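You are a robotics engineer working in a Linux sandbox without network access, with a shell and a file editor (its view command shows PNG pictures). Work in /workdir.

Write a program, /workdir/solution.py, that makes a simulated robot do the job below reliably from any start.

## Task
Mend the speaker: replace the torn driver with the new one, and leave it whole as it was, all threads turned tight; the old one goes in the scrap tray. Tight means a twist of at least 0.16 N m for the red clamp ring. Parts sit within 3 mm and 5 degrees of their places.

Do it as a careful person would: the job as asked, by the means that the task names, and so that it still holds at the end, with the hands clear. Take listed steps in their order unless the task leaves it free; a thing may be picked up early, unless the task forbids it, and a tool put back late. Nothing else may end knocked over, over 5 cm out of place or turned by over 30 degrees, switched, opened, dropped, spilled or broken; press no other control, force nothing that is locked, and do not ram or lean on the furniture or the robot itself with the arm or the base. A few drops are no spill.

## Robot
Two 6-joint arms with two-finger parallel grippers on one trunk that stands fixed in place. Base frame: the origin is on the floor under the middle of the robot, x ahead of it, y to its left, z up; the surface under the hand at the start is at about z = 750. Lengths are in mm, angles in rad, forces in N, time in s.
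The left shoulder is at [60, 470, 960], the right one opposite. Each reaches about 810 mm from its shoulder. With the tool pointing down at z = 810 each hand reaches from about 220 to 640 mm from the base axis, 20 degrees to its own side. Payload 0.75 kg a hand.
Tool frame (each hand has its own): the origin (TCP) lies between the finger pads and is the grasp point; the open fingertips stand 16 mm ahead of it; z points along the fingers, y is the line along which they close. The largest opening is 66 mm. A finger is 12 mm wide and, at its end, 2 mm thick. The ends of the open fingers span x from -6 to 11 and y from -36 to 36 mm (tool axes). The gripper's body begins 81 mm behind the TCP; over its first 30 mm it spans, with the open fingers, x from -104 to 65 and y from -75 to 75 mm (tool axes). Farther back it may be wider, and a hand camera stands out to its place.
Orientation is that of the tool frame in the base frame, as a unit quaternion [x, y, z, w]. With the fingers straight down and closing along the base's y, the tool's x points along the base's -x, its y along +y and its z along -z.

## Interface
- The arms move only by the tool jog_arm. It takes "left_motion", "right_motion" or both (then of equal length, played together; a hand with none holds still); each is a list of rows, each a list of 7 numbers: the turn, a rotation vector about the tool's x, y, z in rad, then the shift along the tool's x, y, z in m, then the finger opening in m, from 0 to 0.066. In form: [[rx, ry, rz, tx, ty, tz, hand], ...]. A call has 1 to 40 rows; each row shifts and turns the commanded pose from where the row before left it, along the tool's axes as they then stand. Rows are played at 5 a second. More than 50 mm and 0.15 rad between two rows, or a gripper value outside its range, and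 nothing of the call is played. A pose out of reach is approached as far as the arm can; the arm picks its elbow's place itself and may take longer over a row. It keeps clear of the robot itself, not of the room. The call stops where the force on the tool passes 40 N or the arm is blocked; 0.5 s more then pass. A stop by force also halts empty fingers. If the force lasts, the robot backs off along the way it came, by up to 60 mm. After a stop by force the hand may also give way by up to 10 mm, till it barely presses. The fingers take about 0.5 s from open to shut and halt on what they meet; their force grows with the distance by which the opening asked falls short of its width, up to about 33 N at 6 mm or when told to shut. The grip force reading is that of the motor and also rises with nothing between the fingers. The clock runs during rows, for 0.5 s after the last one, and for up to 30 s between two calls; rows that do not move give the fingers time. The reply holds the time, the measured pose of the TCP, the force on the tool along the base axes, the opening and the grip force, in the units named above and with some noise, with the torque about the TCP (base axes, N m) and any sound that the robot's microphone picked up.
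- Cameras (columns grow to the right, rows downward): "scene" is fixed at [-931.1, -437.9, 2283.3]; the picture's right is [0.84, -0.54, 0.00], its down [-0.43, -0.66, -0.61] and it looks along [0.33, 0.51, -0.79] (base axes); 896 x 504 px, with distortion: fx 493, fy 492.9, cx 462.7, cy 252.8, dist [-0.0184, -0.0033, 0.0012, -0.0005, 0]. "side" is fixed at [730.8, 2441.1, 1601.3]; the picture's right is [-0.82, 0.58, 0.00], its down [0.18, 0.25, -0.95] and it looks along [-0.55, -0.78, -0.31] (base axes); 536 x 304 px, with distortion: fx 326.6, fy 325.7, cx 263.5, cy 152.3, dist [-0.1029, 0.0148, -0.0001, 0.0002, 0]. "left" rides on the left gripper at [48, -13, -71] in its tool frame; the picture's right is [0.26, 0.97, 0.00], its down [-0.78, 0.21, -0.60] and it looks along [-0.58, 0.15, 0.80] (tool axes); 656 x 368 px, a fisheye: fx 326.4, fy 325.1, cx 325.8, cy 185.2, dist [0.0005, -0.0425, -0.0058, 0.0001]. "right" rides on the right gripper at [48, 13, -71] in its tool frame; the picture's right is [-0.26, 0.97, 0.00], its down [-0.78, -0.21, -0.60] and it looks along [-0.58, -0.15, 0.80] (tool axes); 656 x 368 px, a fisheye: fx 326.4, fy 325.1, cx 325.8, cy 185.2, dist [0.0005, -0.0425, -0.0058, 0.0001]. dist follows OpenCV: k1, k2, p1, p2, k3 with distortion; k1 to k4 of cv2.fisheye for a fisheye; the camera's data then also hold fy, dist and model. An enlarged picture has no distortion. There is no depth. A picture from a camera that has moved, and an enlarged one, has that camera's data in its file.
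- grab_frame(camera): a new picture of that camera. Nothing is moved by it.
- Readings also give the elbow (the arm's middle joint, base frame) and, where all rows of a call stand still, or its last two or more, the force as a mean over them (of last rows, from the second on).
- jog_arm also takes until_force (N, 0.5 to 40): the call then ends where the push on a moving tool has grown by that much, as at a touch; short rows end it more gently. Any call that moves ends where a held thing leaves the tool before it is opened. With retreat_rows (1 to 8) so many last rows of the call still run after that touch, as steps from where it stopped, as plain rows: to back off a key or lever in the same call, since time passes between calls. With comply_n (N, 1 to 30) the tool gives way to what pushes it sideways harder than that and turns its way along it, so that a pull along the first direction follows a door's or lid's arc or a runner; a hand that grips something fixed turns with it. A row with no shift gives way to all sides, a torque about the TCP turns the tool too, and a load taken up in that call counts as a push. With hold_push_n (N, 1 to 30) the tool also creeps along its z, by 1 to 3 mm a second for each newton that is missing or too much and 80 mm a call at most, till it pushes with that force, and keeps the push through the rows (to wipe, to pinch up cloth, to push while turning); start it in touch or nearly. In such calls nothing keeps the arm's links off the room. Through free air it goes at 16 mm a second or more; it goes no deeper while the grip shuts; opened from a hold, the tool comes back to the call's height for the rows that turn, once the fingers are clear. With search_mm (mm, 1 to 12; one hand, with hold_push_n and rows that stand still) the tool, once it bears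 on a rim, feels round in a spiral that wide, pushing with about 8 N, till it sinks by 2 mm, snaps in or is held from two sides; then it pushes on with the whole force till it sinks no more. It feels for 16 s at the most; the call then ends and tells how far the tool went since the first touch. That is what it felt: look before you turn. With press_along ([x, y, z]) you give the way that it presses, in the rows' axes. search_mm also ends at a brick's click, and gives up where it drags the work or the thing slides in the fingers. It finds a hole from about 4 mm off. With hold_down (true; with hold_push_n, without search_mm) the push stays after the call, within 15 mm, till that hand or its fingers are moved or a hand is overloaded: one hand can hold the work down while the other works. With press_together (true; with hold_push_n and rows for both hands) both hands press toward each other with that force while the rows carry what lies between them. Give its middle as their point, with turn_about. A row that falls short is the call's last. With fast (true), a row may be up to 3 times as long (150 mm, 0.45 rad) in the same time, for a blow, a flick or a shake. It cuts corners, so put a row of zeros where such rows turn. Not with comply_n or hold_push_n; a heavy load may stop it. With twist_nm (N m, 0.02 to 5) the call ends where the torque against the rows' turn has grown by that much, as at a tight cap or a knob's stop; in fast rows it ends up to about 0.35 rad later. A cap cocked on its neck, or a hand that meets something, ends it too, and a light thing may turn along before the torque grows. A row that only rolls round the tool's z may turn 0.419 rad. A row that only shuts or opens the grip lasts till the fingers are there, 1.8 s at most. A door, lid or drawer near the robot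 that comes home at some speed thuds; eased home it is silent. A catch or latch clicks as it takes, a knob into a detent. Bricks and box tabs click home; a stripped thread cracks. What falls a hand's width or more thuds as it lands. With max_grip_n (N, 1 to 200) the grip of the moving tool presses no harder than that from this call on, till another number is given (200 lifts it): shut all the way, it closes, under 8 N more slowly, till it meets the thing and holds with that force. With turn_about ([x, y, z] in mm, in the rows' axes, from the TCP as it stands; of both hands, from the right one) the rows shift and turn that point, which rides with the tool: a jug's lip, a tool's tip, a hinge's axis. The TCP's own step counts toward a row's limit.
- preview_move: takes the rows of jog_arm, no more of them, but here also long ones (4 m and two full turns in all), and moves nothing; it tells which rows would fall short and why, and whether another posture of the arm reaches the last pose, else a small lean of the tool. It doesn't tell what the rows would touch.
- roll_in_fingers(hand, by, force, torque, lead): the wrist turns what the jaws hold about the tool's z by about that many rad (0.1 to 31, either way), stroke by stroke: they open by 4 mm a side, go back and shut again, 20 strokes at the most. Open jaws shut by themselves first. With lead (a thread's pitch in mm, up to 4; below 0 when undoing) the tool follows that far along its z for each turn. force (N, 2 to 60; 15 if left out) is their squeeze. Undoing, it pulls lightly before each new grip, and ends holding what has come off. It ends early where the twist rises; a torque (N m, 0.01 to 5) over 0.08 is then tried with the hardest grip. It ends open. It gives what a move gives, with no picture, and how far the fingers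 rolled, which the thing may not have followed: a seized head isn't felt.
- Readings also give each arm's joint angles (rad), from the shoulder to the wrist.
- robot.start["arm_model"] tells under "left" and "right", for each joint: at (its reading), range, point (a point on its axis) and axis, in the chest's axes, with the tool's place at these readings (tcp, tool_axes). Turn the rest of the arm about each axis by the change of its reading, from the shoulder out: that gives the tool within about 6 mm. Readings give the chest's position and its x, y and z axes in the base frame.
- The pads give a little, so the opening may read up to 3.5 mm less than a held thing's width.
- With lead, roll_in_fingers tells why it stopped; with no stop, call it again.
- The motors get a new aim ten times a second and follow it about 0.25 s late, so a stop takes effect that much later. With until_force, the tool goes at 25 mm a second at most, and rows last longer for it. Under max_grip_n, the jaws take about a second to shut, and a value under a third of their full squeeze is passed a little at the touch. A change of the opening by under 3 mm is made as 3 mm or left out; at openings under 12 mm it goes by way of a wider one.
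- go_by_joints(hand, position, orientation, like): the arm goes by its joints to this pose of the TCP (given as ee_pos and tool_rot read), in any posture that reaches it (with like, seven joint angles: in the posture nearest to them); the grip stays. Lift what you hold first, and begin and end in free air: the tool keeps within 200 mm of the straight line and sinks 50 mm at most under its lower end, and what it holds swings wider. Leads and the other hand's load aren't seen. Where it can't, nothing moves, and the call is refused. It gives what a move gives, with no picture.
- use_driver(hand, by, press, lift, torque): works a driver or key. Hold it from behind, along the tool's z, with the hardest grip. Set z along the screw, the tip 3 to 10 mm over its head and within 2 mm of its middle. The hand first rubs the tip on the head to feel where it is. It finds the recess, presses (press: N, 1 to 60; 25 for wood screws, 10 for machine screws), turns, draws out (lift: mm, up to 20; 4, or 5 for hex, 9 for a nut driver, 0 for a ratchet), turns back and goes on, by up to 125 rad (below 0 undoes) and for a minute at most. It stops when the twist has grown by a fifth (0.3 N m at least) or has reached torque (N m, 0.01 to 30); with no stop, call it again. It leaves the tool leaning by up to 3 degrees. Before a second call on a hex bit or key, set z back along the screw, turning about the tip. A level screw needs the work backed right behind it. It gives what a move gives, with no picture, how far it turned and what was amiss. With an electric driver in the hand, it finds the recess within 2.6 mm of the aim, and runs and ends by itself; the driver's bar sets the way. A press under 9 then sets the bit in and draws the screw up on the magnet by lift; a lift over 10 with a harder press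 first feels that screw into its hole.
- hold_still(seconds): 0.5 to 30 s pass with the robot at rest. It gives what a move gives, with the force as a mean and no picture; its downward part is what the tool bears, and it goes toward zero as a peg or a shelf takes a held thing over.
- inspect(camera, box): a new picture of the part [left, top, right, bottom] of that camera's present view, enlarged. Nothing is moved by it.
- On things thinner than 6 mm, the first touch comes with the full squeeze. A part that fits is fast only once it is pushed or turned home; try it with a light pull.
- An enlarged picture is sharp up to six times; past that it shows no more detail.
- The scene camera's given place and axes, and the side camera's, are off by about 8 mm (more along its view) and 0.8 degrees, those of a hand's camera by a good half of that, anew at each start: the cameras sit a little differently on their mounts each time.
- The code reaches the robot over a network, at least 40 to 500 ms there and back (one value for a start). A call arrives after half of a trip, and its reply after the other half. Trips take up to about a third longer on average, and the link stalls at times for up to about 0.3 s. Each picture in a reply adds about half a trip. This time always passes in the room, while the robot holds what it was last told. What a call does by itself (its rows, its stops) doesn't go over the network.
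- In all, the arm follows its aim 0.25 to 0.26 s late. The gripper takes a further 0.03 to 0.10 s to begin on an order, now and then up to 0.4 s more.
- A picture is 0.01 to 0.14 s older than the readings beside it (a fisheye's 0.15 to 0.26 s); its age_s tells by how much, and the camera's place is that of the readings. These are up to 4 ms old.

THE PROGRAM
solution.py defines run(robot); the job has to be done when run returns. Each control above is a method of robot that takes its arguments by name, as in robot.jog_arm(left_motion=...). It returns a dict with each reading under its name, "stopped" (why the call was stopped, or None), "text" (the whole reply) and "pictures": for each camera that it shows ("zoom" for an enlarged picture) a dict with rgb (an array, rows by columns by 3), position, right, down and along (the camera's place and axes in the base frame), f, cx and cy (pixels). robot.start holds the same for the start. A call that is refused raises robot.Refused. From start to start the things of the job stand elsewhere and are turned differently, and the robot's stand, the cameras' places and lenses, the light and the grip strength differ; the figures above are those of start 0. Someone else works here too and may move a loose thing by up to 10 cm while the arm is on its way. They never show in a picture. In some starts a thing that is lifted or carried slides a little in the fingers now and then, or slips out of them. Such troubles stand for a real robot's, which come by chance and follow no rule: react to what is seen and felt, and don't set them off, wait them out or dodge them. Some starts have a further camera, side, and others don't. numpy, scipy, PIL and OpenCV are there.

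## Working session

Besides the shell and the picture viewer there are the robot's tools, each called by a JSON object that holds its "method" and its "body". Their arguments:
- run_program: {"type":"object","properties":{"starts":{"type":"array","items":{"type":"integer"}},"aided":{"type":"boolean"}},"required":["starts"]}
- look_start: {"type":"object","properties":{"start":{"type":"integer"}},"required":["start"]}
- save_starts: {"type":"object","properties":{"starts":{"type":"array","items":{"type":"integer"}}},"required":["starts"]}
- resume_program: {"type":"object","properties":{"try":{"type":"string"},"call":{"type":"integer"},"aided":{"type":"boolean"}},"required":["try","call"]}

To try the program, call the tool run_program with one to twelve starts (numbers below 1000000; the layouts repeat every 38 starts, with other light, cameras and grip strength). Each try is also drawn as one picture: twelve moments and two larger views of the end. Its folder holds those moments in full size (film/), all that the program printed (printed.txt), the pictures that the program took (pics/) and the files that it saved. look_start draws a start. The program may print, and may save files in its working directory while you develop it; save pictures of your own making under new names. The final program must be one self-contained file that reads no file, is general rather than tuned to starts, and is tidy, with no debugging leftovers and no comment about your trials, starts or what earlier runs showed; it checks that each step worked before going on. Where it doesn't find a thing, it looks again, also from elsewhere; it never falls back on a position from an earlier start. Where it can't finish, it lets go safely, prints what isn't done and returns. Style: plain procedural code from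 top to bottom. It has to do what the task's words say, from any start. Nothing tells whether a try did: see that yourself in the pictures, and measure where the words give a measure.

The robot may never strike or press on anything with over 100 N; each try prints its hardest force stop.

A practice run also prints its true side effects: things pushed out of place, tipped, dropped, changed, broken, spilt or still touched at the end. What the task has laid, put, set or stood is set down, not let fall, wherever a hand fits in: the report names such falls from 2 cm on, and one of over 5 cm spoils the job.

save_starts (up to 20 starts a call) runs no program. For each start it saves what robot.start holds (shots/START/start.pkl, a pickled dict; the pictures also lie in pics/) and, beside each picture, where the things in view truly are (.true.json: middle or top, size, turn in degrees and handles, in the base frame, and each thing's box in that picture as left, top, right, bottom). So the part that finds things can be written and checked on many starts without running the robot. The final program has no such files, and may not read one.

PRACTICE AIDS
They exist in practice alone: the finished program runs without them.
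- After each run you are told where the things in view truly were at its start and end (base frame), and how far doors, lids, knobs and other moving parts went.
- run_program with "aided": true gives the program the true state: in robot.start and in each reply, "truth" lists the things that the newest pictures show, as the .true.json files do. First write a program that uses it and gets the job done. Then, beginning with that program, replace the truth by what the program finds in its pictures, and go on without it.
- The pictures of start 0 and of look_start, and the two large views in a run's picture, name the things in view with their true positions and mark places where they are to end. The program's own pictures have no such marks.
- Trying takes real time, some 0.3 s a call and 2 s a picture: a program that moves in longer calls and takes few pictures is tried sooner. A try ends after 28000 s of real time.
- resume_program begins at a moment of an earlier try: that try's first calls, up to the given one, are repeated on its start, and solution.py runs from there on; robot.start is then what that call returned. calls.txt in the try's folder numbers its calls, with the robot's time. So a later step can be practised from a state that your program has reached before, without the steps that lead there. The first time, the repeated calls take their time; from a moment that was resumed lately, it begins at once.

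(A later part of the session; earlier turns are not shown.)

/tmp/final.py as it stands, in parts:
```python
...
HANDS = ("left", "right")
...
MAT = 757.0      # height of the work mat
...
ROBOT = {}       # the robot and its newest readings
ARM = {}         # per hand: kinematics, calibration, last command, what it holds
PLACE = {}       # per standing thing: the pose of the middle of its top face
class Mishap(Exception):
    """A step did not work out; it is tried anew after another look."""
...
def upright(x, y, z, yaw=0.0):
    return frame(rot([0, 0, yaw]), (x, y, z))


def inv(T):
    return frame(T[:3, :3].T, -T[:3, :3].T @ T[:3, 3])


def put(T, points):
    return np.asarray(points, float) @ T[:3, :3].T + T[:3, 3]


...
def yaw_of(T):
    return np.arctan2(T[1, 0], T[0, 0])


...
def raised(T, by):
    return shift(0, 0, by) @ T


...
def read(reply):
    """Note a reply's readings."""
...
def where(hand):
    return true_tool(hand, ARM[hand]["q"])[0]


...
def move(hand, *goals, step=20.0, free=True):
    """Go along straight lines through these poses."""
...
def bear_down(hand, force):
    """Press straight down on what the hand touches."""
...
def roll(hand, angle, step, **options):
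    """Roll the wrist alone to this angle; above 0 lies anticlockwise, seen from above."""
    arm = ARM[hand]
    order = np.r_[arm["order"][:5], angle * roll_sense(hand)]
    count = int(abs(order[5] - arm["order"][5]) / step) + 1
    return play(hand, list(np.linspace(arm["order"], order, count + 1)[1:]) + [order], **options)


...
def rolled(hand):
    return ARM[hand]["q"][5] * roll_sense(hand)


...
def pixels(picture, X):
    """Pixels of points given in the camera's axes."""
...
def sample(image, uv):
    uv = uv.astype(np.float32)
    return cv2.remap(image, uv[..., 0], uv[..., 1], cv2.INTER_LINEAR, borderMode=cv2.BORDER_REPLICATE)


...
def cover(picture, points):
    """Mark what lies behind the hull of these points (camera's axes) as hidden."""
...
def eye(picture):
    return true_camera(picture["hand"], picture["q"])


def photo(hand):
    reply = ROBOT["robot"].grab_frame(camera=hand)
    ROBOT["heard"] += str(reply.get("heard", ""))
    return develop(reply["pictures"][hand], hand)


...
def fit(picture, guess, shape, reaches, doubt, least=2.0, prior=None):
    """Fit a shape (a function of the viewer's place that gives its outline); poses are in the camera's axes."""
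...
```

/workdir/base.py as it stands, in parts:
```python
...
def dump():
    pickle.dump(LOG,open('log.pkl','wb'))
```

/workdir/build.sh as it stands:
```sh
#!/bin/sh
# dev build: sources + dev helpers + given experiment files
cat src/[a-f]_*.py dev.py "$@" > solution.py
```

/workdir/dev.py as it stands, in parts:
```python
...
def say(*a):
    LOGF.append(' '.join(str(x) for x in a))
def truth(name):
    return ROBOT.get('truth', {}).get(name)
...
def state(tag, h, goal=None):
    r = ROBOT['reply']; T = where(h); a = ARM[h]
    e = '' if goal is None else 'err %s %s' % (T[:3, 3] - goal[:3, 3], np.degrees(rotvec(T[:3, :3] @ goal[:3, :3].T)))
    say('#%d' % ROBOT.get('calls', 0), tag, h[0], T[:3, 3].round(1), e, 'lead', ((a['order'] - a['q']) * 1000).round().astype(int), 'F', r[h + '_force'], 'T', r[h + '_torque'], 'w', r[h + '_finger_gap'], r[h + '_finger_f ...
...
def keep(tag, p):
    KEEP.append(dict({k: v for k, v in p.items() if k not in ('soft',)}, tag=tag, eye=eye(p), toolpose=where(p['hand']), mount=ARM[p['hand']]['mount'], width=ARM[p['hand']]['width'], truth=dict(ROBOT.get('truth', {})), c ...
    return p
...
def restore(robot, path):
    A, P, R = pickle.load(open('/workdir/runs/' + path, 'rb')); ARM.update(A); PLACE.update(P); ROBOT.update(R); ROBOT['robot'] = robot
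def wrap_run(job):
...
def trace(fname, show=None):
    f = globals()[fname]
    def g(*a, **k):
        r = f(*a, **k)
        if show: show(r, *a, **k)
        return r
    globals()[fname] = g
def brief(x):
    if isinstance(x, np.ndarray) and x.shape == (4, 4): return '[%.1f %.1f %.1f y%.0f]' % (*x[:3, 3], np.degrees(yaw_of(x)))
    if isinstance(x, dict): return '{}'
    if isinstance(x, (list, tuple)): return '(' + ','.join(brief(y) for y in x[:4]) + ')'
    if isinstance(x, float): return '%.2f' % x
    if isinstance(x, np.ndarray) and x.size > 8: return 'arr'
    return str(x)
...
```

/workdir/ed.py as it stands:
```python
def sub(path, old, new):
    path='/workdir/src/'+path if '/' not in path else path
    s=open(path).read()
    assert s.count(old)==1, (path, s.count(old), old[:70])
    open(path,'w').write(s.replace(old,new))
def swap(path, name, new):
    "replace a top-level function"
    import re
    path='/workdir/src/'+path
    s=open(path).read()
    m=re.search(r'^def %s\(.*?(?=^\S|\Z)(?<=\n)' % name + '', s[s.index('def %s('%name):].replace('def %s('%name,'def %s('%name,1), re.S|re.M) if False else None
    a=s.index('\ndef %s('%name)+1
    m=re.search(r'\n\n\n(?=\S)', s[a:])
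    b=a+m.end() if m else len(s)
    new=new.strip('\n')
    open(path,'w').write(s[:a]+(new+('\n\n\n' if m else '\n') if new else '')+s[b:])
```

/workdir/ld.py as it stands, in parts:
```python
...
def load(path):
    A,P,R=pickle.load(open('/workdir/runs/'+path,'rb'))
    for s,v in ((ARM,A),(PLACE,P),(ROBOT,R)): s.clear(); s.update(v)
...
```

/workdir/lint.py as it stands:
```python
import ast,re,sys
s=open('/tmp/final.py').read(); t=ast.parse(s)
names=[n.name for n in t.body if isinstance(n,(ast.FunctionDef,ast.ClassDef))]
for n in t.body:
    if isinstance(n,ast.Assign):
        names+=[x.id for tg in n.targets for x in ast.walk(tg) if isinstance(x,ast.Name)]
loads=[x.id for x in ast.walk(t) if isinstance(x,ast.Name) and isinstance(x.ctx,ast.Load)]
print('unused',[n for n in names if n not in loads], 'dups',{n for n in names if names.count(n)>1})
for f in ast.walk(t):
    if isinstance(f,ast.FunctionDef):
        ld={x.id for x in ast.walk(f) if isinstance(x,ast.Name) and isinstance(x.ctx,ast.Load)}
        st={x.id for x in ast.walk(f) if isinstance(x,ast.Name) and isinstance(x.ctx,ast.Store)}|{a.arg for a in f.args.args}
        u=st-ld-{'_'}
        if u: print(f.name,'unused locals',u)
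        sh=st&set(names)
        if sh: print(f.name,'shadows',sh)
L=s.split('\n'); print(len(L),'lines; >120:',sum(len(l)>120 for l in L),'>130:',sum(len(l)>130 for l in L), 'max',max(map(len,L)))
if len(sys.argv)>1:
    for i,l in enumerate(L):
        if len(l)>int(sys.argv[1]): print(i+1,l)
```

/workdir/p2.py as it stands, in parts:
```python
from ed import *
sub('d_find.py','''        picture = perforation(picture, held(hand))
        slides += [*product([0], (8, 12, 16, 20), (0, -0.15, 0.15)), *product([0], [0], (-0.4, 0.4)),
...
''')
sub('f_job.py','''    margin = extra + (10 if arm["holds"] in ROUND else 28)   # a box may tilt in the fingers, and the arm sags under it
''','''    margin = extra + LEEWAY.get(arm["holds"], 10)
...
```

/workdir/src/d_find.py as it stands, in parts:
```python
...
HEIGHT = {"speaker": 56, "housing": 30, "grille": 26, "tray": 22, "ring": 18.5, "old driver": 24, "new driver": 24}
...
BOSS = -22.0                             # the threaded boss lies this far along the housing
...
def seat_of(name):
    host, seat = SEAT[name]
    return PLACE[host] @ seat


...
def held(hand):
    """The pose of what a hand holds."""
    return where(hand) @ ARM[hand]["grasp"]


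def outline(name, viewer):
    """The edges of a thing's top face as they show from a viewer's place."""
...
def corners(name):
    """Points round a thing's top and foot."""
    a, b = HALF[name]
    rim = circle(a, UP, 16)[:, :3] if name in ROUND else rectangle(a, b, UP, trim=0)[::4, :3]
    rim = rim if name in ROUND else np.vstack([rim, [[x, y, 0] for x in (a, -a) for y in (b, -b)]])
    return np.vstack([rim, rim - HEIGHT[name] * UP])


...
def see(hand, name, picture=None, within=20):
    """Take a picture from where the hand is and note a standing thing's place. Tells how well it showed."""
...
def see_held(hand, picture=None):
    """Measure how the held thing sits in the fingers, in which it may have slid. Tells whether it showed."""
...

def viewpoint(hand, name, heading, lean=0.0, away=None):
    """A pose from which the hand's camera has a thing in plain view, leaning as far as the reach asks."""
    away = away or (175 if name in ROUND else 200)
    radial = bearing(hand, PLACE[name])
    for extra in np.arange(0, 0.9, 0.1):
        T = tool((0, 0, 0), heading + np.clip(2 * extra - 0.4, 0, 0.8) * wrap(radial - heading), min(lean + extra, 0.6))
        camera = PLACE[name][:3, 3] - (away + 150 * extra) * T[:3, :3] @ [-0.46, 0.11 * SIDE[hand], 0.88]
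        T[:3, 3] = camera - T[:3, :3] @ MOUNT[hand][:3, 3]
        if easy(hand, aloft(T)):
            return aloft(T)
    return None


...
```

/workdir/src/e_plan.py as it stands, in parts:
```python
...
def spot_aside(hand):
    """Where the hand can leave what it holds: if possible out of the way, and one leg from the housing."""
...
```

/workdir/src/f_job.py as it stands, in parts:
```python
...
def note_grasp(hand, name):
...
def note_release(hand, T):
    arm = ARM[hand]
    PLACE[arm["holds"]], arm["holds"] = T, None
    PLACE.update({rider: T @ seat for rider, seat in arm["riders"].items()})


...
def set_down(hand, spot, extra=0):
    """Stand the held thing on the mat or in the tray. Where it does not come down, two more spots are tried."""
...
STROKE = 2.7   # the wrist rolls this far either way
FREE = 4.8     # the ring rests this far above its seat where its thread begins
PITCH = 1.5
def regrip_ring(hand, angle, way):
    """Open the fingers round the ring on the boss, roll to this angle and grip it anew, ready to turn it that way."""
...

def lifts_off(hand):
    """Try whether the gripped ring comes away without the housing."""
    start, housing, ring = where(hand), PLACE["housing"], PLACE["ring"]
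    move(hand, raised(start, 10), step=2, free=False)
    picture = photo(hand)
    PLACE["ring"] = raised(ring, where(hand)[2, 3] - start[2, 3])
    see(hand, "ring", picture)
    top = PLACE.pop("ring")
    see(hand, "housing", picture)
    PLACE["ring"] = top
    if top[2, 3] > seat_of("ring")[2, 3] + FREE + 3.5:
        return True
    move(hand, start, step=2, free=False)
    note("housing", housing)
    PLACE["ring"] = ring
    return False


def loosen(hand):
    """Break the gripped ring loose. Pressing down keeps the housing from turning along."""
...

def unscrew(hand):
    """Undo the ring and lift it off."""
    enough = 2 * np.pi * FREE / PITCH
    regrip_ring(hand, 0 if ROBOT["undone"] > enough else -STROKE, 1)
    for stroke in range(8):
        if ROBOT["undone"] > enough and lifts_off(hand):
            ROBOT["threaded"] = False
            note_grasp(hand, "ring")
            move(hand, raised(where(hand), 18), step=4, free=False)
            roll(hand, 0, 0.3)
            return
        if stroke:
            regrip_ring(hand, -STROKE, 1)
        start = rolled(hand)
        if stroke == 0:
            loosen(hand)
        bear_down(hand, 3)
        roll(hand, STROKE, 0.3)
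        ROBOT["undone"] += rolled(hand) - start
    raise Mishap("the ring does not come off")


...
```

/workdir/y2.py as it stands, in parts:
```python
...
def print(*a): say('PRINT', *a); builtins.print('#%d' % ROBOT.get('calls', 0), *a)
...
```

```bash
cd /workdir; cat > tmp/edit_unscrew.py <<'EOF'
import sys; sys.path.insert(0,'/workdir')
from ed import *
swap('f_job.py','lifts_off','''
def lifts_off(hand):
    """Lift the gripped ring. If the housing comes along, both are put back. Tells whether the ring is off."""
    start, ring = where(hand), PLACE["ring"]
    ROBOT["threaded"] = False
    note_grasp(hand, "ring")
    move(hand, raised(start, 28), step=3, free=False)
    picture = photo(hand)
    see_held(hand, picture)
    if not housing_hangs(picture, held(hand), held(hand)[2, 3] - ring[2, 3]):
        return True
    ROBOT["threaded"] = True
    note_release(hand, ring)
    move(hand, start, step=2, free=False)
    return False
''')
swap('f_job.py','unscrew','''
def unscrew(hand):
    """Undo the ring and lift it off. One that has caught at the start of its thread is first turned in a little."""
    enough = 2 * np.pi * FREE / PITCH
    for stroke in range(8):
        caught = ROBOT["undone"] > enough
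        regrip_ring(hand, 0.5 * caught - STROKE, 1)
        if caught:
            bear_down(hand, 6)
            roll(hand, -STROKE, 0.1)
        start = rolled(hand)
        if stroke == 0 and not caught:
            loosen(hand)
        bear_down(hand, 3)
        roll(hand, STROKE, 0.3)
        ROBOT["undone"] += rolled(hand) - start
        if ROBOT["undone"] > enough and lifts_off(hand):
            return roll(hand, 0, 0.3)
    raise Mishap("the ring does not come off")
''')
sub('d_find.py','''def viewpoint(hand, name''','''def housing_hangs(picture, ring, rise):
    """Whether the housing shows close under the ring, which has risen this far, rather than down on the mat."""
    def about_boss(viewer):
        return outline("housing", viewer + [BOSS, 0, 0]) - BOSS * np.eye(12)[0]

    def shows(up):
        starts = [upright(*ring[:2, 3], MAT + HEIGHT["housing"] + up, yaw_of(PLACE["housing"]) + turn)
                  for turn in (0, -0.08, 0.08)]
        return max(fit(picture, view @ start, about_boss, (3, 2, 1), [1, 1, 0.5, 0.005, 0.005, 0.05], 1.5)["match"]
                   for start in starts)

    view, picture = inv(eye(picture)), dict(picture, hidden=picture["hidden"].copy())
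    cover(picture, put(view @ ring, corners("ring")))
    return max(shows(rise), shows(rise - 7), shows(rise / 2)) > max(0.6, shows(0) + 0.05)


def viewpoint(hand, name''')
EOF
python tmp/edit_unscrew.py; cat dev.py; cat y2.py; grep -n "lifts_off\|unscrew" runs/054_start147/log.txt; ls runs/054_start147
```

```text
# ---- development helpers
import pickle, traceback
np.set_printoptions(precision=2, suppress=True, linewidth=200)
LOGF = []; REC = []
def say(*a):
    LOGF.append(' '.join(str(x) for x in a))
def truth(name):
    return ROBOT.get('truth', {}).get(name)
def spy(robot):
    class R:
        Refused = robot.Refused
        start = robot.start
        def __getattr__(s, n):
            def f(**k):
                r = getattr(robot, n)(**k); ROBOT['calls'] = ROBOT.get('calls', 0) + 1
                for t in r.get('truth') or []: ROBOT.setdefault('truth', {})[t['name']] = t
                if 'left_force' in r: REC.append({'call': ROBOT['calls'], 'n': n, 'order': {h: ARM[h]['order'].copy() for h in HANDS}, **{k: v for k, v in r.items() if k not in ('pictures', 'text')}})
                extra = [l for l in r['text'].split('\n') if not l.startswith(('left', 'right', 'chest', 'time', 'taken')) and 'of its own' not in l]
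                if extra or r['stopped']: say('   #%d' % ROBOT['calls'], n, r['stopped'], extra)
                return r
            return f
    return R()
def state(tag, h, goal=None):
    r = ROBOT['reply']; T = where(h); a = ARM[h]
    e = '' if goal is None else 'err %s %s' % (T[:3, 3] - goal[:3, 3], np.degrees(rotvec(T[:3, :3] @ goal[:3, :3].T)))
    say('#%d' % ROBOT.get('calls', 0), tag, h[0], T[:3, 3].round(1), e, 'lead', ((a['order'] - a['q']) * 1000).round().astype(int), 'F', r[h + '_force'], 'T', r[h + '_torque'], 'w', r[h + '_finger_gap'], r[h + '_finger_force'])
def tell(*names):
    for n, t in ROBOT.get('truth', {}).items():
        if any(k in n for k in names): say('      ', n, t.get('centre'), t.get('yaw'), 'tilt', t.get('tilt'), t.get('foot_top_z'), t.get('size'))
def draw(p, res, name, sc=1):
    im = cv2.resize(p['rgb'][:, :, ::-1].copy(), None, fx=sc, fy=sc, interpolation=cv2.INTER_CUBIC)
    for u in (pixels(p, put(res['pose'], res['outline'][:, :3])) + 0.5) * sc - 0.5:
        if abs(u).max() < 5000: cv2.circle(im, (int(u[0] * 16), int(u[1] * 16)), 10, (0, 255, 255), -1, cv2.LINE_AA, 4)
    cv2.imwrite(name, im)
KEEP = []
def keep(tag, p):
    KEEP.append(dict({k: v for k, v in p.items() if k not in ('soft',)}, tag=tag, eye=eye(p), toolpose=where(p['hand']), mount=ARM[p['hand']]['mount'], width=ARM[p['hand']]['width'], truth=dict(ROBOT.get('truth', {})), call=ROBOT.get('calls')))
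    return p
def save_state(name):
    pickle.dump((ARM, PLACE, {k: v for k, v in ROBOT.items() if k not in ('robot', 'reply')}), open(name, 'wb'))
def checkpoint():
    save_state('cp%d.pkl' % ROBOT['calls']); say('CHECKPOINT', ROBOT['calls'])
def restore(robot, path):
    A, P, R = pickle.load(open('/workdir/runs/' + path, 'rb')); ARM.update(A); PLACE.update(P); ROBOT.update(R); ROBOT['robot'] = robot
def wrap_run(job):
    def run(robot):
        try:
            job(spy(robot))
        except Exception:
            __builtins__["print"](traceback.format_exc()[-300:]) if isinstance(__builtins__, dict) else __builtins__.print(traceback.format_exc()[-300:]); say(traceback.format_exc())
        open('log.txt', 'w').write('\n'.join(LOGF) + '\n'); pickle.dump(KEEP, open('keep.pkl', 'wb')); pickle.dump(REC, open('rec.pkl', 'wb')); save_state('state.pkl')
    return run

TRUE_NAME = {'speaker': 'grey speaker grille', 'grille': 'grey speaker grille', 'housing': 'black speaker housing', 'ring': 'red clamp ring', 'old driver': 'torn driver', 'new driver': 'new driver', 'tray': 'scrap tray'}
def versus(name):
    t = truth(TRUE_NAME[name]); T = PLACE.get(name)
    if t is None or T is None: return ''
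    T = middle_of(name, T) if lies(T) else T
    return 'true %s top %s yaw %s tilt %s | err %s %.1f' % (t['centre'], t.get('foot_top_z'), t.get('yaw'), t.get('tilt'), T[:2, 3] - t['centre'][:2], np.degrees(wrap(2 * (yaw_of(T) - np.radians(t.get('yaw') or 0))) / 2))
def trace(fname, show=None):
    f = globals()[fname]
    def g(*a, **k):
        r = f(*a, **k)
        if show: show(r, *a, **k)
        return r
    globals()[fname] = g
def brief(x):
    if isinstance(x, np.ndarray) and x.shape == (4, 4): return '[%.1f %.1f %.1f y%.0f]' % (*x[:3, 3], np.degrees(yaw_of(x)))
    if isinstance(x, dict): return '{}'
    if isinstance(x, (list, tuple)): return '(' + ','.join(brief(y) for y in x[:4]) + ')'
    if isinstance(x, float): return '%.2f' % x
    if isinstance(x, np.ndarray) and x.size > 8: return 'arr'
    return str(x)
DEPTH_ = [0]
def nest(fname):
    f = globals()[fname]
    def g(*a, **k):
        say('#%d t%.0f' % (ROBOT.get('calls', 0), ROBOT.get('reply', {}).get('time', 0)), '>' * (DEPTH_[0] + 1), fname, *[brief(x) for x in a], *['%s=%s' % (n, brief(v)) for n, v in k.items()]); DEPTH_[0] += 1
        try: r = f(*a, **k)
        finally: DEPTH_[0] -= 1
        if r is not None: say('#%d' % ROBOT.get('calls', 0), '<' * (DEPTH_[0] + 1), fname, '=', brief(r))
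        return r
    globals()[fname] = g
trace('photo', lambda r, hand: keep('p', r))
def _d(r, picture, name, guess=None, within=0):
    if KEEP and np.array_equal(KEEP[-1]['q'], picture['q']): KEEP[-1].setdefault('dets', []).append((name, None if r is None else (r['pose'], r['outline'])))
    say('      detect', name, 'pic', len(KEEP) - 1, None if r is None else '%.2f %.2f %s' % (r['match'], r['shown'], brief(r['place'])), '' if r is None or guess is None else 'moved %s' % gap_between(guess, r['place'])[:3])
trace('detect', _d)
trace('see', lambda r, hand, name, *a, **k: say('      see', name, r, versus(name)))
trace('find_mount', lambda r, p: say('mount', r))
for n in ('survey', 'anchor', 'take_stock', 'look_for', 'calibrate', 'loosen', 'press_on', 'locate', 'find', 'reach_for', 'carry', 'let_go', 'set_down', 'fit_in', 'looks_seated', 'stand_up', 'withdraw', 'clear_hands', 'regrip_ring', 'housing_turn', 'unscrew', 'lifts_off', 'tighten', 'screw_on', 'bring', 'pull_grille', 'remove_grille', 'remove_ring', 'scrap_old_driver', 'insert_new_driver', 'refit_ring', 'refit_grille', 'return_speaker', 'next_leg', 'spot_aside', 'work_spot', 'thread_through'): nest(n)
trace('settle', lambda r, h, g, *w: state('      settled', h, g))
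trace('grip', lambda r, h, o: state('      grip %d' % o, h))
trace('bear_down', lambda r, h, f: state('      bear %d' % f, h))
trace('roll', lambda r, h, a, *x, **k: state('      roll %.2f q %.3f tw %.2f' % (a, rolled(h), twist(h)), h))
trace('move', lambda r, h, *g, **k: state('      moved', h, g[-1]))
trace('see_held', lambda r, h, *a: say('      see_held', r, ARM[h]['grasp'][:3, 3], 'tilt %.1f' % np.degrees(tilt_of(held(h))), brief(held(h)), truth(TRUE_NAME[ARM[h]['holds']])))
trace('attempt', lambda r, *a: checkpoint())
trace('thread_through', lambda r, h, g, d: state('      through', h, g))
import builtins
def print(*a): say('PRINT', *a); builtins.print('#%d' % ROBOT.get('calls', 0), *a)
_run = run
run = wrap_run(_run)
155:#146 t310 >> unscrew right
203:#186 t384 >>> lifts_off right
210:#189 <<< lifts_off = False
221:#199 t409 >>> lifts_off right
227:#201 <<< lifts_off = True
365:#272 t561 >> unscrew right
373:#277 t566 >>> lifts_off right
379:#279 <<< lifts_off = True
calls.txt
cp133.pkl
cp363.pkl
cp40.pkl
film
film.png
keep.pkl
log.txt
pics
printed.txt
rec.pkl
solution.py
state.pkl
```

```bash
cd /workdir; sed -n 196,232p runs/054_start147/log.txt | cut -c1-210; cat > z2.py <<'EOF'
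def resume_at(robot, run, cp, call):
    restore(robot, '%s/%s' % (run, cp))
    rec = pickle.load(open('/workdir/runs/%s/rec.pkl' % run, 'rb'))
    nxt = [r for r in rec if r['call'] > call][0]
    for h in HANDS: ARM[h]['order'] = nxt['order'][h].copy()
    ROBOT['calls'] = call
    for t in robot.start.get('truth') or []: ROBOT.setdefault('truth', {})[t['name']] = t
    read(robot.start)
def show(tag):
    r, h = truth('red clamp ring'), truth('black speaker housing')
    builtins.print(tag, 'ring', r['centre'], r['yaw'], r['tilt'], 'housing', h['centre'], h['yaw'], h['tilt'], h['foot_top_z'], where('right')[:3, 3].round(1))
trace('housing_hangs', lambda r, *a: (builtins.print('hangs', r, a[2]), show('at test')))
def job(robot):
    resume_at(robot, '054_start147', 'cp133.pkl', 199)
    hand = 'right'
    ARM[hand].update(opening=0.0, grips='ring', parked=False)
    photo(hand); show('start')
    h = truth('black speaker housing')
    PLACE['housing'] = upright(*h['centre'][:2], 787.8, np.radians(-81)); see(hand, 'housing'); PLACE['ring'] = raised(seat_of('ring'), 4.8); see(hand, 'ring'); PLACE['old driver'] = seat_of('new driver')
    builtins.print(brief(PLACE['housing']), brief(PLACE['ring']))
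    ROBOT['undone'] = 25
    if not lifts_off(hand):
        photo(hand); show('back')
        unscrew(hand)
    set_down(hand, spot_aside(hand))
    photo(hand); show('end')
run = wrap_run(job)
EOF
./build.sh y2.py z2.py
```

```text
#182       roll -2.70 q -2.695 tw 0.00 r [391.7 -97.9 818.8]  lead [  2 -26  -4  -2  -1   5] F [-3.9, -3.7, -2.2] T [0.17, -0.25, 0.01] w 55.0 0.0
      detect ring pic 44 0.78 1.00 [392.1 -98.7 813.5 y-81] moved [-0.38  0.36  1.37]
      see ring 0.775 true [396.0, -103.0, 803.0] top [794.0, 813.0] yaw 115.0 tilt 0 | err [-3.87  4.32] -16.4
#183       settled r [391.7 -97.9 818.8] err [-0.43  0.75  0.34] [ 0.32  0.52 -0.  ] lead [  2 -26  -4  -2  -1   5] F [-3.9, -3.7, -2.2] T [0.17, -0.25, 0.01] w 55.0 0.0
#184       grip 0 r [392.  -97.9 819. ]  lead [  2 -26  -4  -2  -1   5] F [4.0, 5.5, 1.5] T [-0.3, 0.27, -0.03] w 43.8 33.3
#185       bear 3 r [392.2 -97.8 818.8]  lead [ 2 -1 -2  4  0  4] F [-2.4, -3.4, 9.1] T [0.17, -0.06, -0.01] w 43.8 32.9
#186       roll 2.70 q 2.702 tw 0.03 r [392.3 -98.2 819.3]  lead [ 3  0 -2  1 -2  2] F [1.2, 0.2, 8.7] T [-0.43, 0.17, -0.03] w 43.8 32.5
#186 t384 >>> lifts_off right
#187       moved r [391.7 -97.8 828.2] err [-0.53  0.33 -1.12] [ 0.08  0.21 -0.38] lead [  2 -50 -15  -1   3   4] F [4.1, 4.3, -5.6] T [0.0, 0.03, -0.02] w 43.7 33.0
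      detect ring pic 45 0.72 0.89 [390.4 -98.6 815.1 y-81] moved [-0.3  -1.74 -7.25]
      see ring 0.719626168224299 true [394.0, -102.0, 805.0] top [795.0, 814.0] yaw 69.0 tilt 0 | err [-3.63  3.36] 29.6
      detect housing pic 45 0.97 0.68 [393.6 -120.7 788.9 y-81] moved [-0.13 -1.47  1.05]
      see housing 0.9714285714285714 true [397.0, -124.0, 778.0] top [758.0, 798.0] yaw -80.0 tilt 0 | err [-3.35  3.32] -0.7
#189       moved r [391.8 -98.1 826.9] err [-0.43  0.02  7.65] [ 0.35  0.01 -0.17] lead [  3   7   4  -6 -20   5] F [-0.2, 1.6, 19.6] T [-0.42, 0.4, -0.06] w 43.6 32.6
#189 <<< lifts_off = False
#189 t390 >>> regrip_ring right -2.70 1
#191       grip 55 r [392.2 -97.6 827.4]  lead [  1 -26  -7   3   2   9] F [4.5, 5.5, -0.2] T [-0.23, 0.2, -0.01] w 54.7 0.2
#192       roll -2.80 q -2.793 tw 0.00 r [391.3 -97.3 828.2]  lead [  1 -25  -5  -2  -4   7] F [0.2, 0.2, -1.1] T [-0.15, 0.18, 0.03] w 54.7 0.1
#193       roll -2.70 q -2.704 tw 0.10 r [391.9 -97.7 828.3]  lead [  1 -25  -4   2  -4  -4] F [-5.9, -6.3, -2.0] T [0.26, -0.16, -0.08] w 54.7 0.1
      detect ring pic 46 0.74 1.00 [390.1 -98.2 814.2 y-81] moved [-0.78 -1.99  0.67]
      see ring 0.7416666666666667 true [394.0, -102.0, 804.0] top [795.0, 813.0] yaw 69.0 tilt 0 | err [-3.95  3.8 ] 29.6
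#196       settled r [389.9 -98.2 821.5] err [-0.18  0.03  2.33] [0.1  1.22 0.46] lead [ -2 -29   2   2  -9   4] F [-6.1, -6.9, -2.1] T [0.21, -0.2, 0.02] w 54.7 0.1
#197       grip 0 r [390.  -98.  821.6]  lead [ -2 -29   3   2  -8   4] F [-0.4, -0.3, -0.5] T [-0.17, 0.16, -0.03] w 45.1 33.0
#198       bear 3 r [390.6 -97.5 821.5]  lead [ 1 -1  1  3 -5  4] F [-9.5, -10.4, 6.8] T [0.34, -0.1, 0.02] w 45.1 33.3
#199       roll 2.70 q 2.686 tw 0.15 r [390.  -98.8 819.8]  lead [  2  -5   1   3  -9 -14] F [-0.7, -0.8, 7.3] T [-0.27, -0.24, -0.29] w 43.8 28.8
#199 t409 >>> lifts_off right
#200       moved r [391.5 -97.1 827.6] err [ 1.51  1.7  -2.18] [ 0.07 -0.09  0.16] lead [  1 -57  -5   3  -1   8] F [0.7, 0.8, -9.0] T [0.26, -0.28, 0.04] w 43.8 29.1
      detect ring pic 47 0.83 0.86 [390.7 -97.8 821.9 y-81] moved [-0.26  0.74 -0.1 ]
      see ring 0.8349514563106796 true [394.0, -101.0, 812.0] top [802.0, 821.0] yaw 5.0 tilt 0 | err [-3.25  3.16] -86.4
      detect housing pic 47 None 
      see housing 0.0 true [376.0, -113.0, 785.0] top [764.0, 805.0] yaw -146.0 tilt 0 | err [19.12 -7.59] 64.6
#201 <<< lifts_off = True
      see_held True [-1.12  0.43  6.15] tilt 0.6 [390.5 -97.9 821.5 y-81] {'name': 'red clamp ring', 'centre': [394.0, -101.0, 812.0], 'size': [46.0, 46.0, 18.0], 'yaw': 5.0, 'tilt': 0, 'foot_top_z': [803.0, 82
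#203       moved r [393.4 -94.5 842. ] err [ 1.9   2.55 -3.63] [-0.12  0.15  0.07] lead [  1 -65   5   2  -8   6] F [-0.9, -0.6, -9.2] T [0.25, -0.25, 0.02] w 43.8 28.6
#204       roll 0.00 q 0.014 tw 0.10 r [394.1 -92.9 847.2]  lead [  1 -55   5  -2  -6  14] F [3.5, 4.1, -6.1] T [0.2, -0.24, 0.04] w 43.8 28.5
#204 t418 >> spot_aside right
#204 t418 >>> next_leg old driver [402.4 -305.3 785.0 y-90] (0.00,0.30,0.45,0.60)
```

{"method": "resume_program", "body": {"try": "054_start147", "call": 199, "aided": true}}

```text
start 147: the program ran to its end; ended at 422 s after 9 calls; force stops 0; side effects: sp ring is still touched; picture: runs/057_start147/film.png
truly, at the start (base frame, mm): black speaker housing middle [405.0, -137.0, 777.0], turned -116.0 degrees; new driver middle [317.0, 13.0, 769.0], turned -79.0 degrees; grey speaker grille middle [405.0, -137.0, 800.0], turned -116.0 degrees; scrap top [408.0, -306.0, 761.0], turned -90.0 degrees; teal kit board middle [438.0, -96.0, 758.0], turned -90.0 degrees; scrap tray middle [408.0, -306.0, 768.0], turned -90.0 degrees; leaflet middle [741.0, -113.0, 883.0], turned -88.0 degrees
truly, at the end (base frame, mm): black speaker housing middle [367.0, -15.0, 777.0], turned -146.0 degrees; new driver middle [317.0, 13.0, 769.0], turned -79.0 degrees; red clamp ring middle [386.0, -3.0, 804.0], turned 5.0 degrees; grey speaker grille middle [520.0, -174.0, 770.0], turned -82.0 degrees; torn driver middle [386.0, -2.0, 794.0], turned -146.0 degrees; scrap top [408.0, -306.0, 761.0], turned -90.0 degrees; teal kit board middle [438.0, -96.0, 758.0], turned -90.0 degrees; scrap tray middle [408.0, -306.0, 768.0], turned -90.0 degrees; leaflet middle [741.0, -113.0, 883.0], turned -88.0 degrees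; yellow cloth middle [704.0, 322.0, 772.0], its own corners [[594.0, 291.0, 751.0], [718.0, 285.0, 751.0], [748.0, 402.0, 751.0], [675.0, 268.0, 772.0]], 18% lying open
start ring [393.0, -103.0, 804.0] 5.0 0 housing [374.0, -115.0, 777.0] -146.0 0 [757.0, 797.0] [390.1 -98.9 820. ]
[370.7 -111.6 788.2 y-147] [389.4 -99.6 814.3 y-147]
hangs False 23.045649702918467
at test ring [392.0, -101.0, 828.0] 5.0 1 housing [373.0, -113.0, 801.0] -146.0 1 [781.0, 822.0] [389.2 -97.  843.8]
)
    ~~~~~~~~^^^^^^^^^^^^^^^^^^^^^^^^
  File "solution.py", line 2329, in g
    try: r = f(*a, **k)
             ~^^^^^^^^^
  File "solution.py", line 1723, in set_down
    raise Mishap("something lies where the %s was to stand" % name)
<run_path>.Mishap: something lies where the ring was to stand
```

```bash
cd /workdir; cat ld.py; cat runs/057_start147/log.txt | cut -c1-200 | head -30; cat > t9.py <<'EOF'
exec(open('/workdir/ld.py').read())
load('057_start147/state.pkl'); K=pickle.load(open('runs/057_start147/keep.pkl','rb'))
for i,k in enumerate(K): print(i,k['call'],k['toolpose'][:3,3].round(1))
ims=[k['rgb'][:,:,::-1] for k in K[2:6]]
cv2.imwrite('tmp/h1.png',np.vstack([np.hstack(ims[:2]),np.hstack(ims[2:])]))
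EOF
python t9.py
```

```text
import pickle,glob,sys,time
exec(''.join(open(f).read() for f in sorted(glob.glob('/workdir/src/[a-f]_*.py'))))
np.set_printoptions(precision=2,suppress=True,linewidth=200)
def load(path):
    A,P,R=pickle.load(open('/workdir/runs/'+path,'rb'))
    for s,v in ((ARM,A),(PLACE,P),(ROBOT,R)): s.clear(); s.update(v)
def br(x):
    if isinstance(x,np.ndarray) and x.shape==(4,4): return '[%.0f %.0f %.0f y%.0f t%.0f]'%(*x[:3,3],np.degrees(yaw_of(x)),np.degrees(tilt_of(x)))
    if isinstance(x,(list,tuple)): return '('+','.join(br(y) for y in x)+')'
    if isinstance(x,float): return '%.2f'%x
    return str(x)
      detect housing pic 1 0.88 0.71 [370.7 -111.6 788.2 y-147] moved [-3.84 -2.74  0.37]
      see housing 0.8771929824561403 true [374.0, -115.0, 777.0] top [757.0, 797.0] yaw -146.0 tilt 0 | err [-3.31  3.36] -0.7
      detect ring pic 2 0.82 0.86 [389.4 -99.6 814.3 y-147] moved [-0.22  0.2  -0.16]
      see ring 0.8155339805825242 true [393.0, -103.0, 804.0] top [795.0, 813.0] yaw 5.0 tilt 0 | err [-3.63  3.41] 28.3
#202 t409 > lifts_off right
      see_held True [-1.14  0.36  6.17] tilt 0.8 [389.0 -99.6 813.8 y-147] {'name': 'red clamp ring', 'centre': [393.0, -103.0, 804.0], 'size': [46.0, 46.0, 18.0], 'yaw': 5.0, 'tilt': 0, 'foot_top_z':
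#204       moved r [389.2 -97.  843.8] err [-0.93  1.89 -4.11] [-0.07  0.6   0.5 ] lead [  1 -60   1   1  -7  11] F [-0.2, -0.1, -8.5] T [0.24, -0.29, 0.0] w 43.8 28.4
      see_held True [-1.36  0.38  6.54] tilt 1.9 [387.8 -97.8 837.4 y-146] {'name': 'red clamp ring', 'centre': [392.0, -101.0, 828.0], 'size': [46.0, 46.0, 18.0], 'yaw': 5.0, 'tilt': 1, 'foot_top_z':
#205 < lifts_off = True
#205 t414 > spot_aside right
#205 t414 >> next_leg old driver [402.4 -305.3 785.0 y-90] (0.00,0.30,0.45,0.60)
#205 << next_leg = ((right,(3.40,0.00,0),[402.4 -305.3 785.0 y-169]),True)
#205 t414 >> next_leg new driver [389.1 -99.6 807.2 y-147] (0.00)
#205 << next_leg = ((right,(1.10,0.00,0),[389.1 -99.6 807.2 y-14]),True)
#205 < spot_aside = [382.0 -4.0 775.5 y-146]
#205 t414 > set_down right [382.0 -4.0 775.5 y-146]
#205 t414 >> carry right [382.0 -4.0 775.5 y-146] 0
#206       moved r [381.8  -0.4 820.3] err [-1.42  2.8  -0.94] [-0.01  0.56  0.15] lead [  4 -25  16   0 -19   4] F [-13.2, -20.3, 3.0] T [0.1, -0.2, -0.16] w 43.8 28.9
      see_held True [-1.06  0.43  6.06] tilt 1.0 [380.8 -1.1 814.2 y-146] {'name': 'red clamp ring', 'centre': [385.0, -4.0, 804.0], 'size': [46.0, 46.0, 18.0], 'yaw': 5.0, 'tilt': 0, 'foot_top_z': [7
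#208       moved r [384.7   1.9 814.8] err [ 1.89  5.19 19.25] [ 1.57 -0.68  0.23] lead [  2  11  18  -2 -27   8] F [-0.4, 0.8, 19.4] T [-0.57, 0.26, -0.08] w 43.8 28.5
Traceback (most recent call last):
  File "solution.py", line 2298, in run
    job(spy(robot))
    ~~~^^^^^^^^^^^^
  File "solution.py", line 2378, in job
    set_down(hand, spot_aside(hand))
    ~~~~~~~~^^^^^^^^^^^^^^^^^^^^^^^^
  File "solution.py", line 2329, in g
    try: r = f(*a, **k)
             ~^^^^^^^^^
0 200 [390.1 -98.9 820. ]
1 201 [390.1 -98.9 820. ]
2 202 [390.1 -98.9 820. ]
3 203 [390.1 -98.9 820. ]
4 205 [389.2 -97.  843.8]
5 207 [381.8  -0.4 820.3]
```

View /workdir/tmp/h1.png

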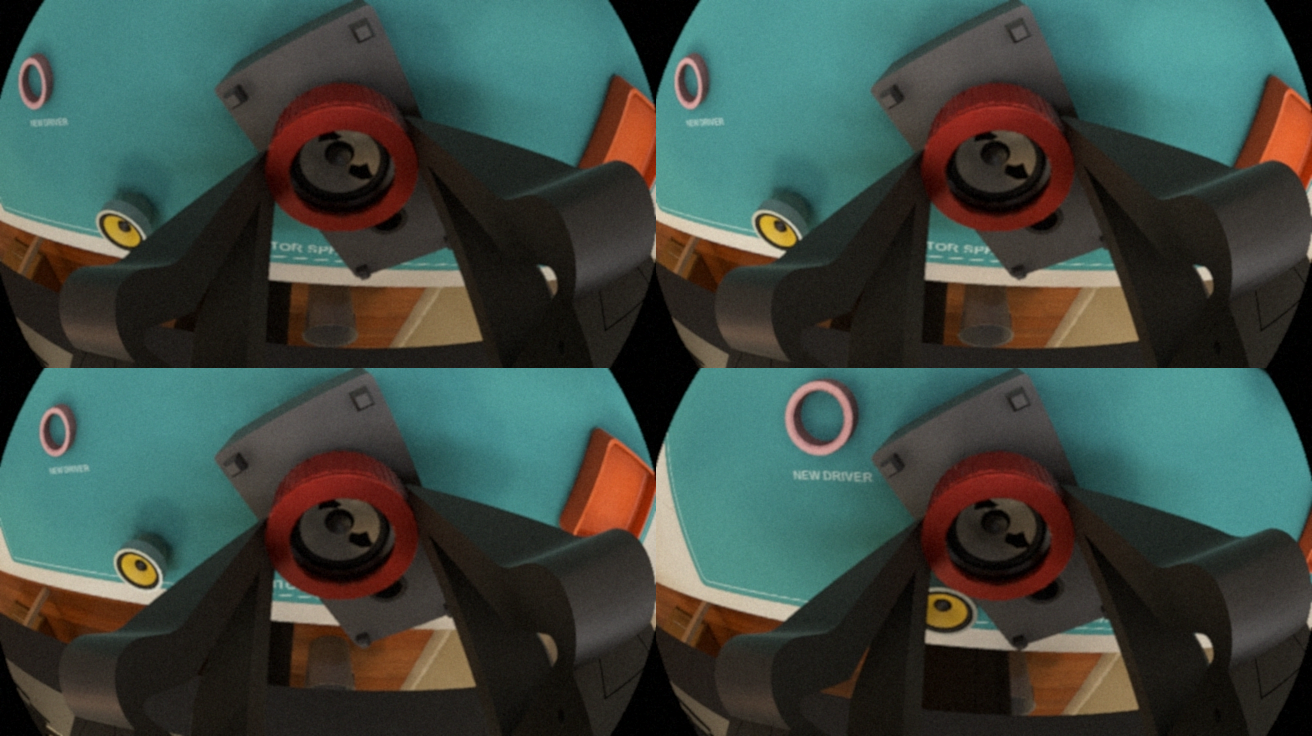

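```bash
cd /workdir; cat > tmp/edit_unscrew2.py <<'EOF'
import sys; sys.path.insert(0,'/workdir')
from ed import *
swap('d_find.py','housing_hangs','''
def bore_view(hand):
    """The pattern that shows through the bore of the held ring."""
    picture = photo(hand)
    see_held(hand, picture)
    points = np.mgrid[-12:12:0.4, -12:12:0.4, 0:1].reshape(3, -1).T
    uv = pixels(picture, put(inv(eye(picture)) @ held(hand), points))
    view = sample(picture["soft"][..., 1], uv.reshape(60, 60, 2))
    return view - cv2.GaussianBlur(view, (0, 0), 8)
''')
swap('f_job.py','lifts_off','''
def lifts_off(hand):
    """Tells whether the gripped ring lifts off. If the driver stays in its bore, the housing has come along."""
    start, ring = where(hand), PLACE["ring"]
    ROBOT["threaded"] = False
    note_grasp(hand, "ring")
    before = bore_view(hand)[7:-7, 7:-7]
    move(hand, raised(start, 28), step=3, free=False)
    if cv2.matchTemplate(bore_view(hand), before, cv2.TM_CCOEFF_NORMED).max() < 0.75:
        return True
    ROBOT["threaded"] = True
    note_release(hand, ring)
    move(hand, start, step=2, free=False)
    return False
''')
EOF
python tmp/edit_unscrew2.py
python - <<'EOF'
s=open('/workdir/y2.py').read()
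if 'bore_view' not in s:
    s=s.replace("import builtins\n","""import builtins
BORE = []
def _b(r, hand):
    BORE.append(r)
    if len(BORE) % 2 == 0:
        v = cv2.matchTemplate(BORE[-1], BORE[-2][7:-7, 7:-7], cv2.TM_CCOEFF_NORMED).max(); say('BORE %.2f' % v); builtins.print('bore %.2f' % v); pickle.dump(BORE, open('bore.pkl', 'wb'))
trace('bore_view', _b)
""")
    open('/workdir/y2.py','w').write(s)
s=open('/workdir/z2.py').read()
s=s.replace("trace('housing_hangs', lambda r, *a: (builtins.print('hangs', r, a[2]), show('at test')))","trace('bore_view', lambda r, *a: show('at test'))")
open('/workdir/z2.py','w').write(s)
EOF
./build.sh y2.py z2.py
```

```text
(no output)
```

{"method": "resume_program", "body": {"try": "054_start147", "call": 199, "aided": true}}

```text
start 147: the program ran to its end; ended at 472 s after 40 calls; force stops 0; side effects: none; picture: runs/058_start147/film.png
truly, at the start (base frame, mm): black speaker housing middle [405.0, -137.0, 777.0], turned -116.0 degrees; new driver middle [317.0, 13.0, 769.0], turned -79.0 degrees; grey speaker grille middle [405.0, -137.0, 800.0], turned -116.0 degrees; scrap top [408.0, -306.0, 761.0], turned -90.0 degrees; teal kit board middle [438.0, -96.0, 758.0], turned -90.0 degrees; scrap tray middle [408.0, -306.0, 768.0], turned -90.0 degrees; leaflet middle [741.0, -113.0, 883.0], turned -88.0 degrees
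truly, at the end (base frame, mm): black speaker housing middle [372.0, -111.0, 777.0], turned -145.0 degrees; new driver middle [317.0, 13.0, 769.0], turned -79.0 degrees; red clamp ring middle [328.0, -222.0, 766.0], turned 132.0 degrees; grey speaker grille middle [520.0, -174.0, 770.0], turned -82.0 degrees; torn driver middle [390.0, -98.0, 794.0], turned -147.0 degrees; scrap top [408.0, -306.0, 761.0], turned -90.0 degrees; scrap tray middle [408.0, -306.0, 768.0], turned -90.0 degrees; teal kit board middle [438.0, -96.0, 758.0], turned -90.0 degrees; yellow cloth middle [704.0, 322.0, 772.0], its own corners [[594.0, 291.0, 751.0], [718.0, 285.0, 751.0], [748.0, 402.0, 751.0], [675.0, 268.0, 772.0]], 18% lying open; leaflet middle [741.0, -113.0, 883.0], turned -88.0 degrees
start ring [393.0, -103.0, 804.0] 5.0 0 housing [374.0, -115.0, 777.0] -146.0 0 [757.0, 797.0] [390.1 -98.9 820. ]
[370.7 -111.6 788.2 y-147] [389.4 -99.6 814.3 y-147]
at test ring [393.0, -103.0, 804.0] 5.0 0 housing [374.0, -115.0, 777.0] -146.0 0 [757.0, 797.0] [390.1 -98.9 820. ]
bore 0.99
at test ring [391.0, -101.0, 829.0] 5.0 1 housing [373.0, -114.0, 802.0] -146.0 1 [781.0, 823.0] [388.8 -97.3 844.6]
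back ring [391.0, -100.0, 804.0] 5.0 0 housing [372.0, -113.0, 777.0] -146.0 0 [757.0, 797.0] [388.4 -96.1 819.6]
at test ring [390.0, -100.0, 804.0] -74.0 0 housing [372.0, -113.0, 777.0] -146.0 0 [757.0, 797.0] [385.8 -96.  818. ]
bore 0.29
at test ring [390.0, -97.0, 832.0] -75.0 1 housing [372.0, -111.0, 777.0] -145.0 0 [757.0, 797.0] [386.1 -93.7 846.3]
end ring [328.0, -222.0, 766.0] 132.0 0 housing [372.0, -111.0, 777.0] -145.0 0 [757.0, 797.0] [ 327.2 -214.6  804.1]
```

```bash
cd /workdir; cat src/[a-f]_*.py > /tmp/final.py; python lint.py 120; ./build.sh y2.py
```

```text
unused ['run'] dups set()
2242 lines; >120: 0 >130: 0 max 120
```

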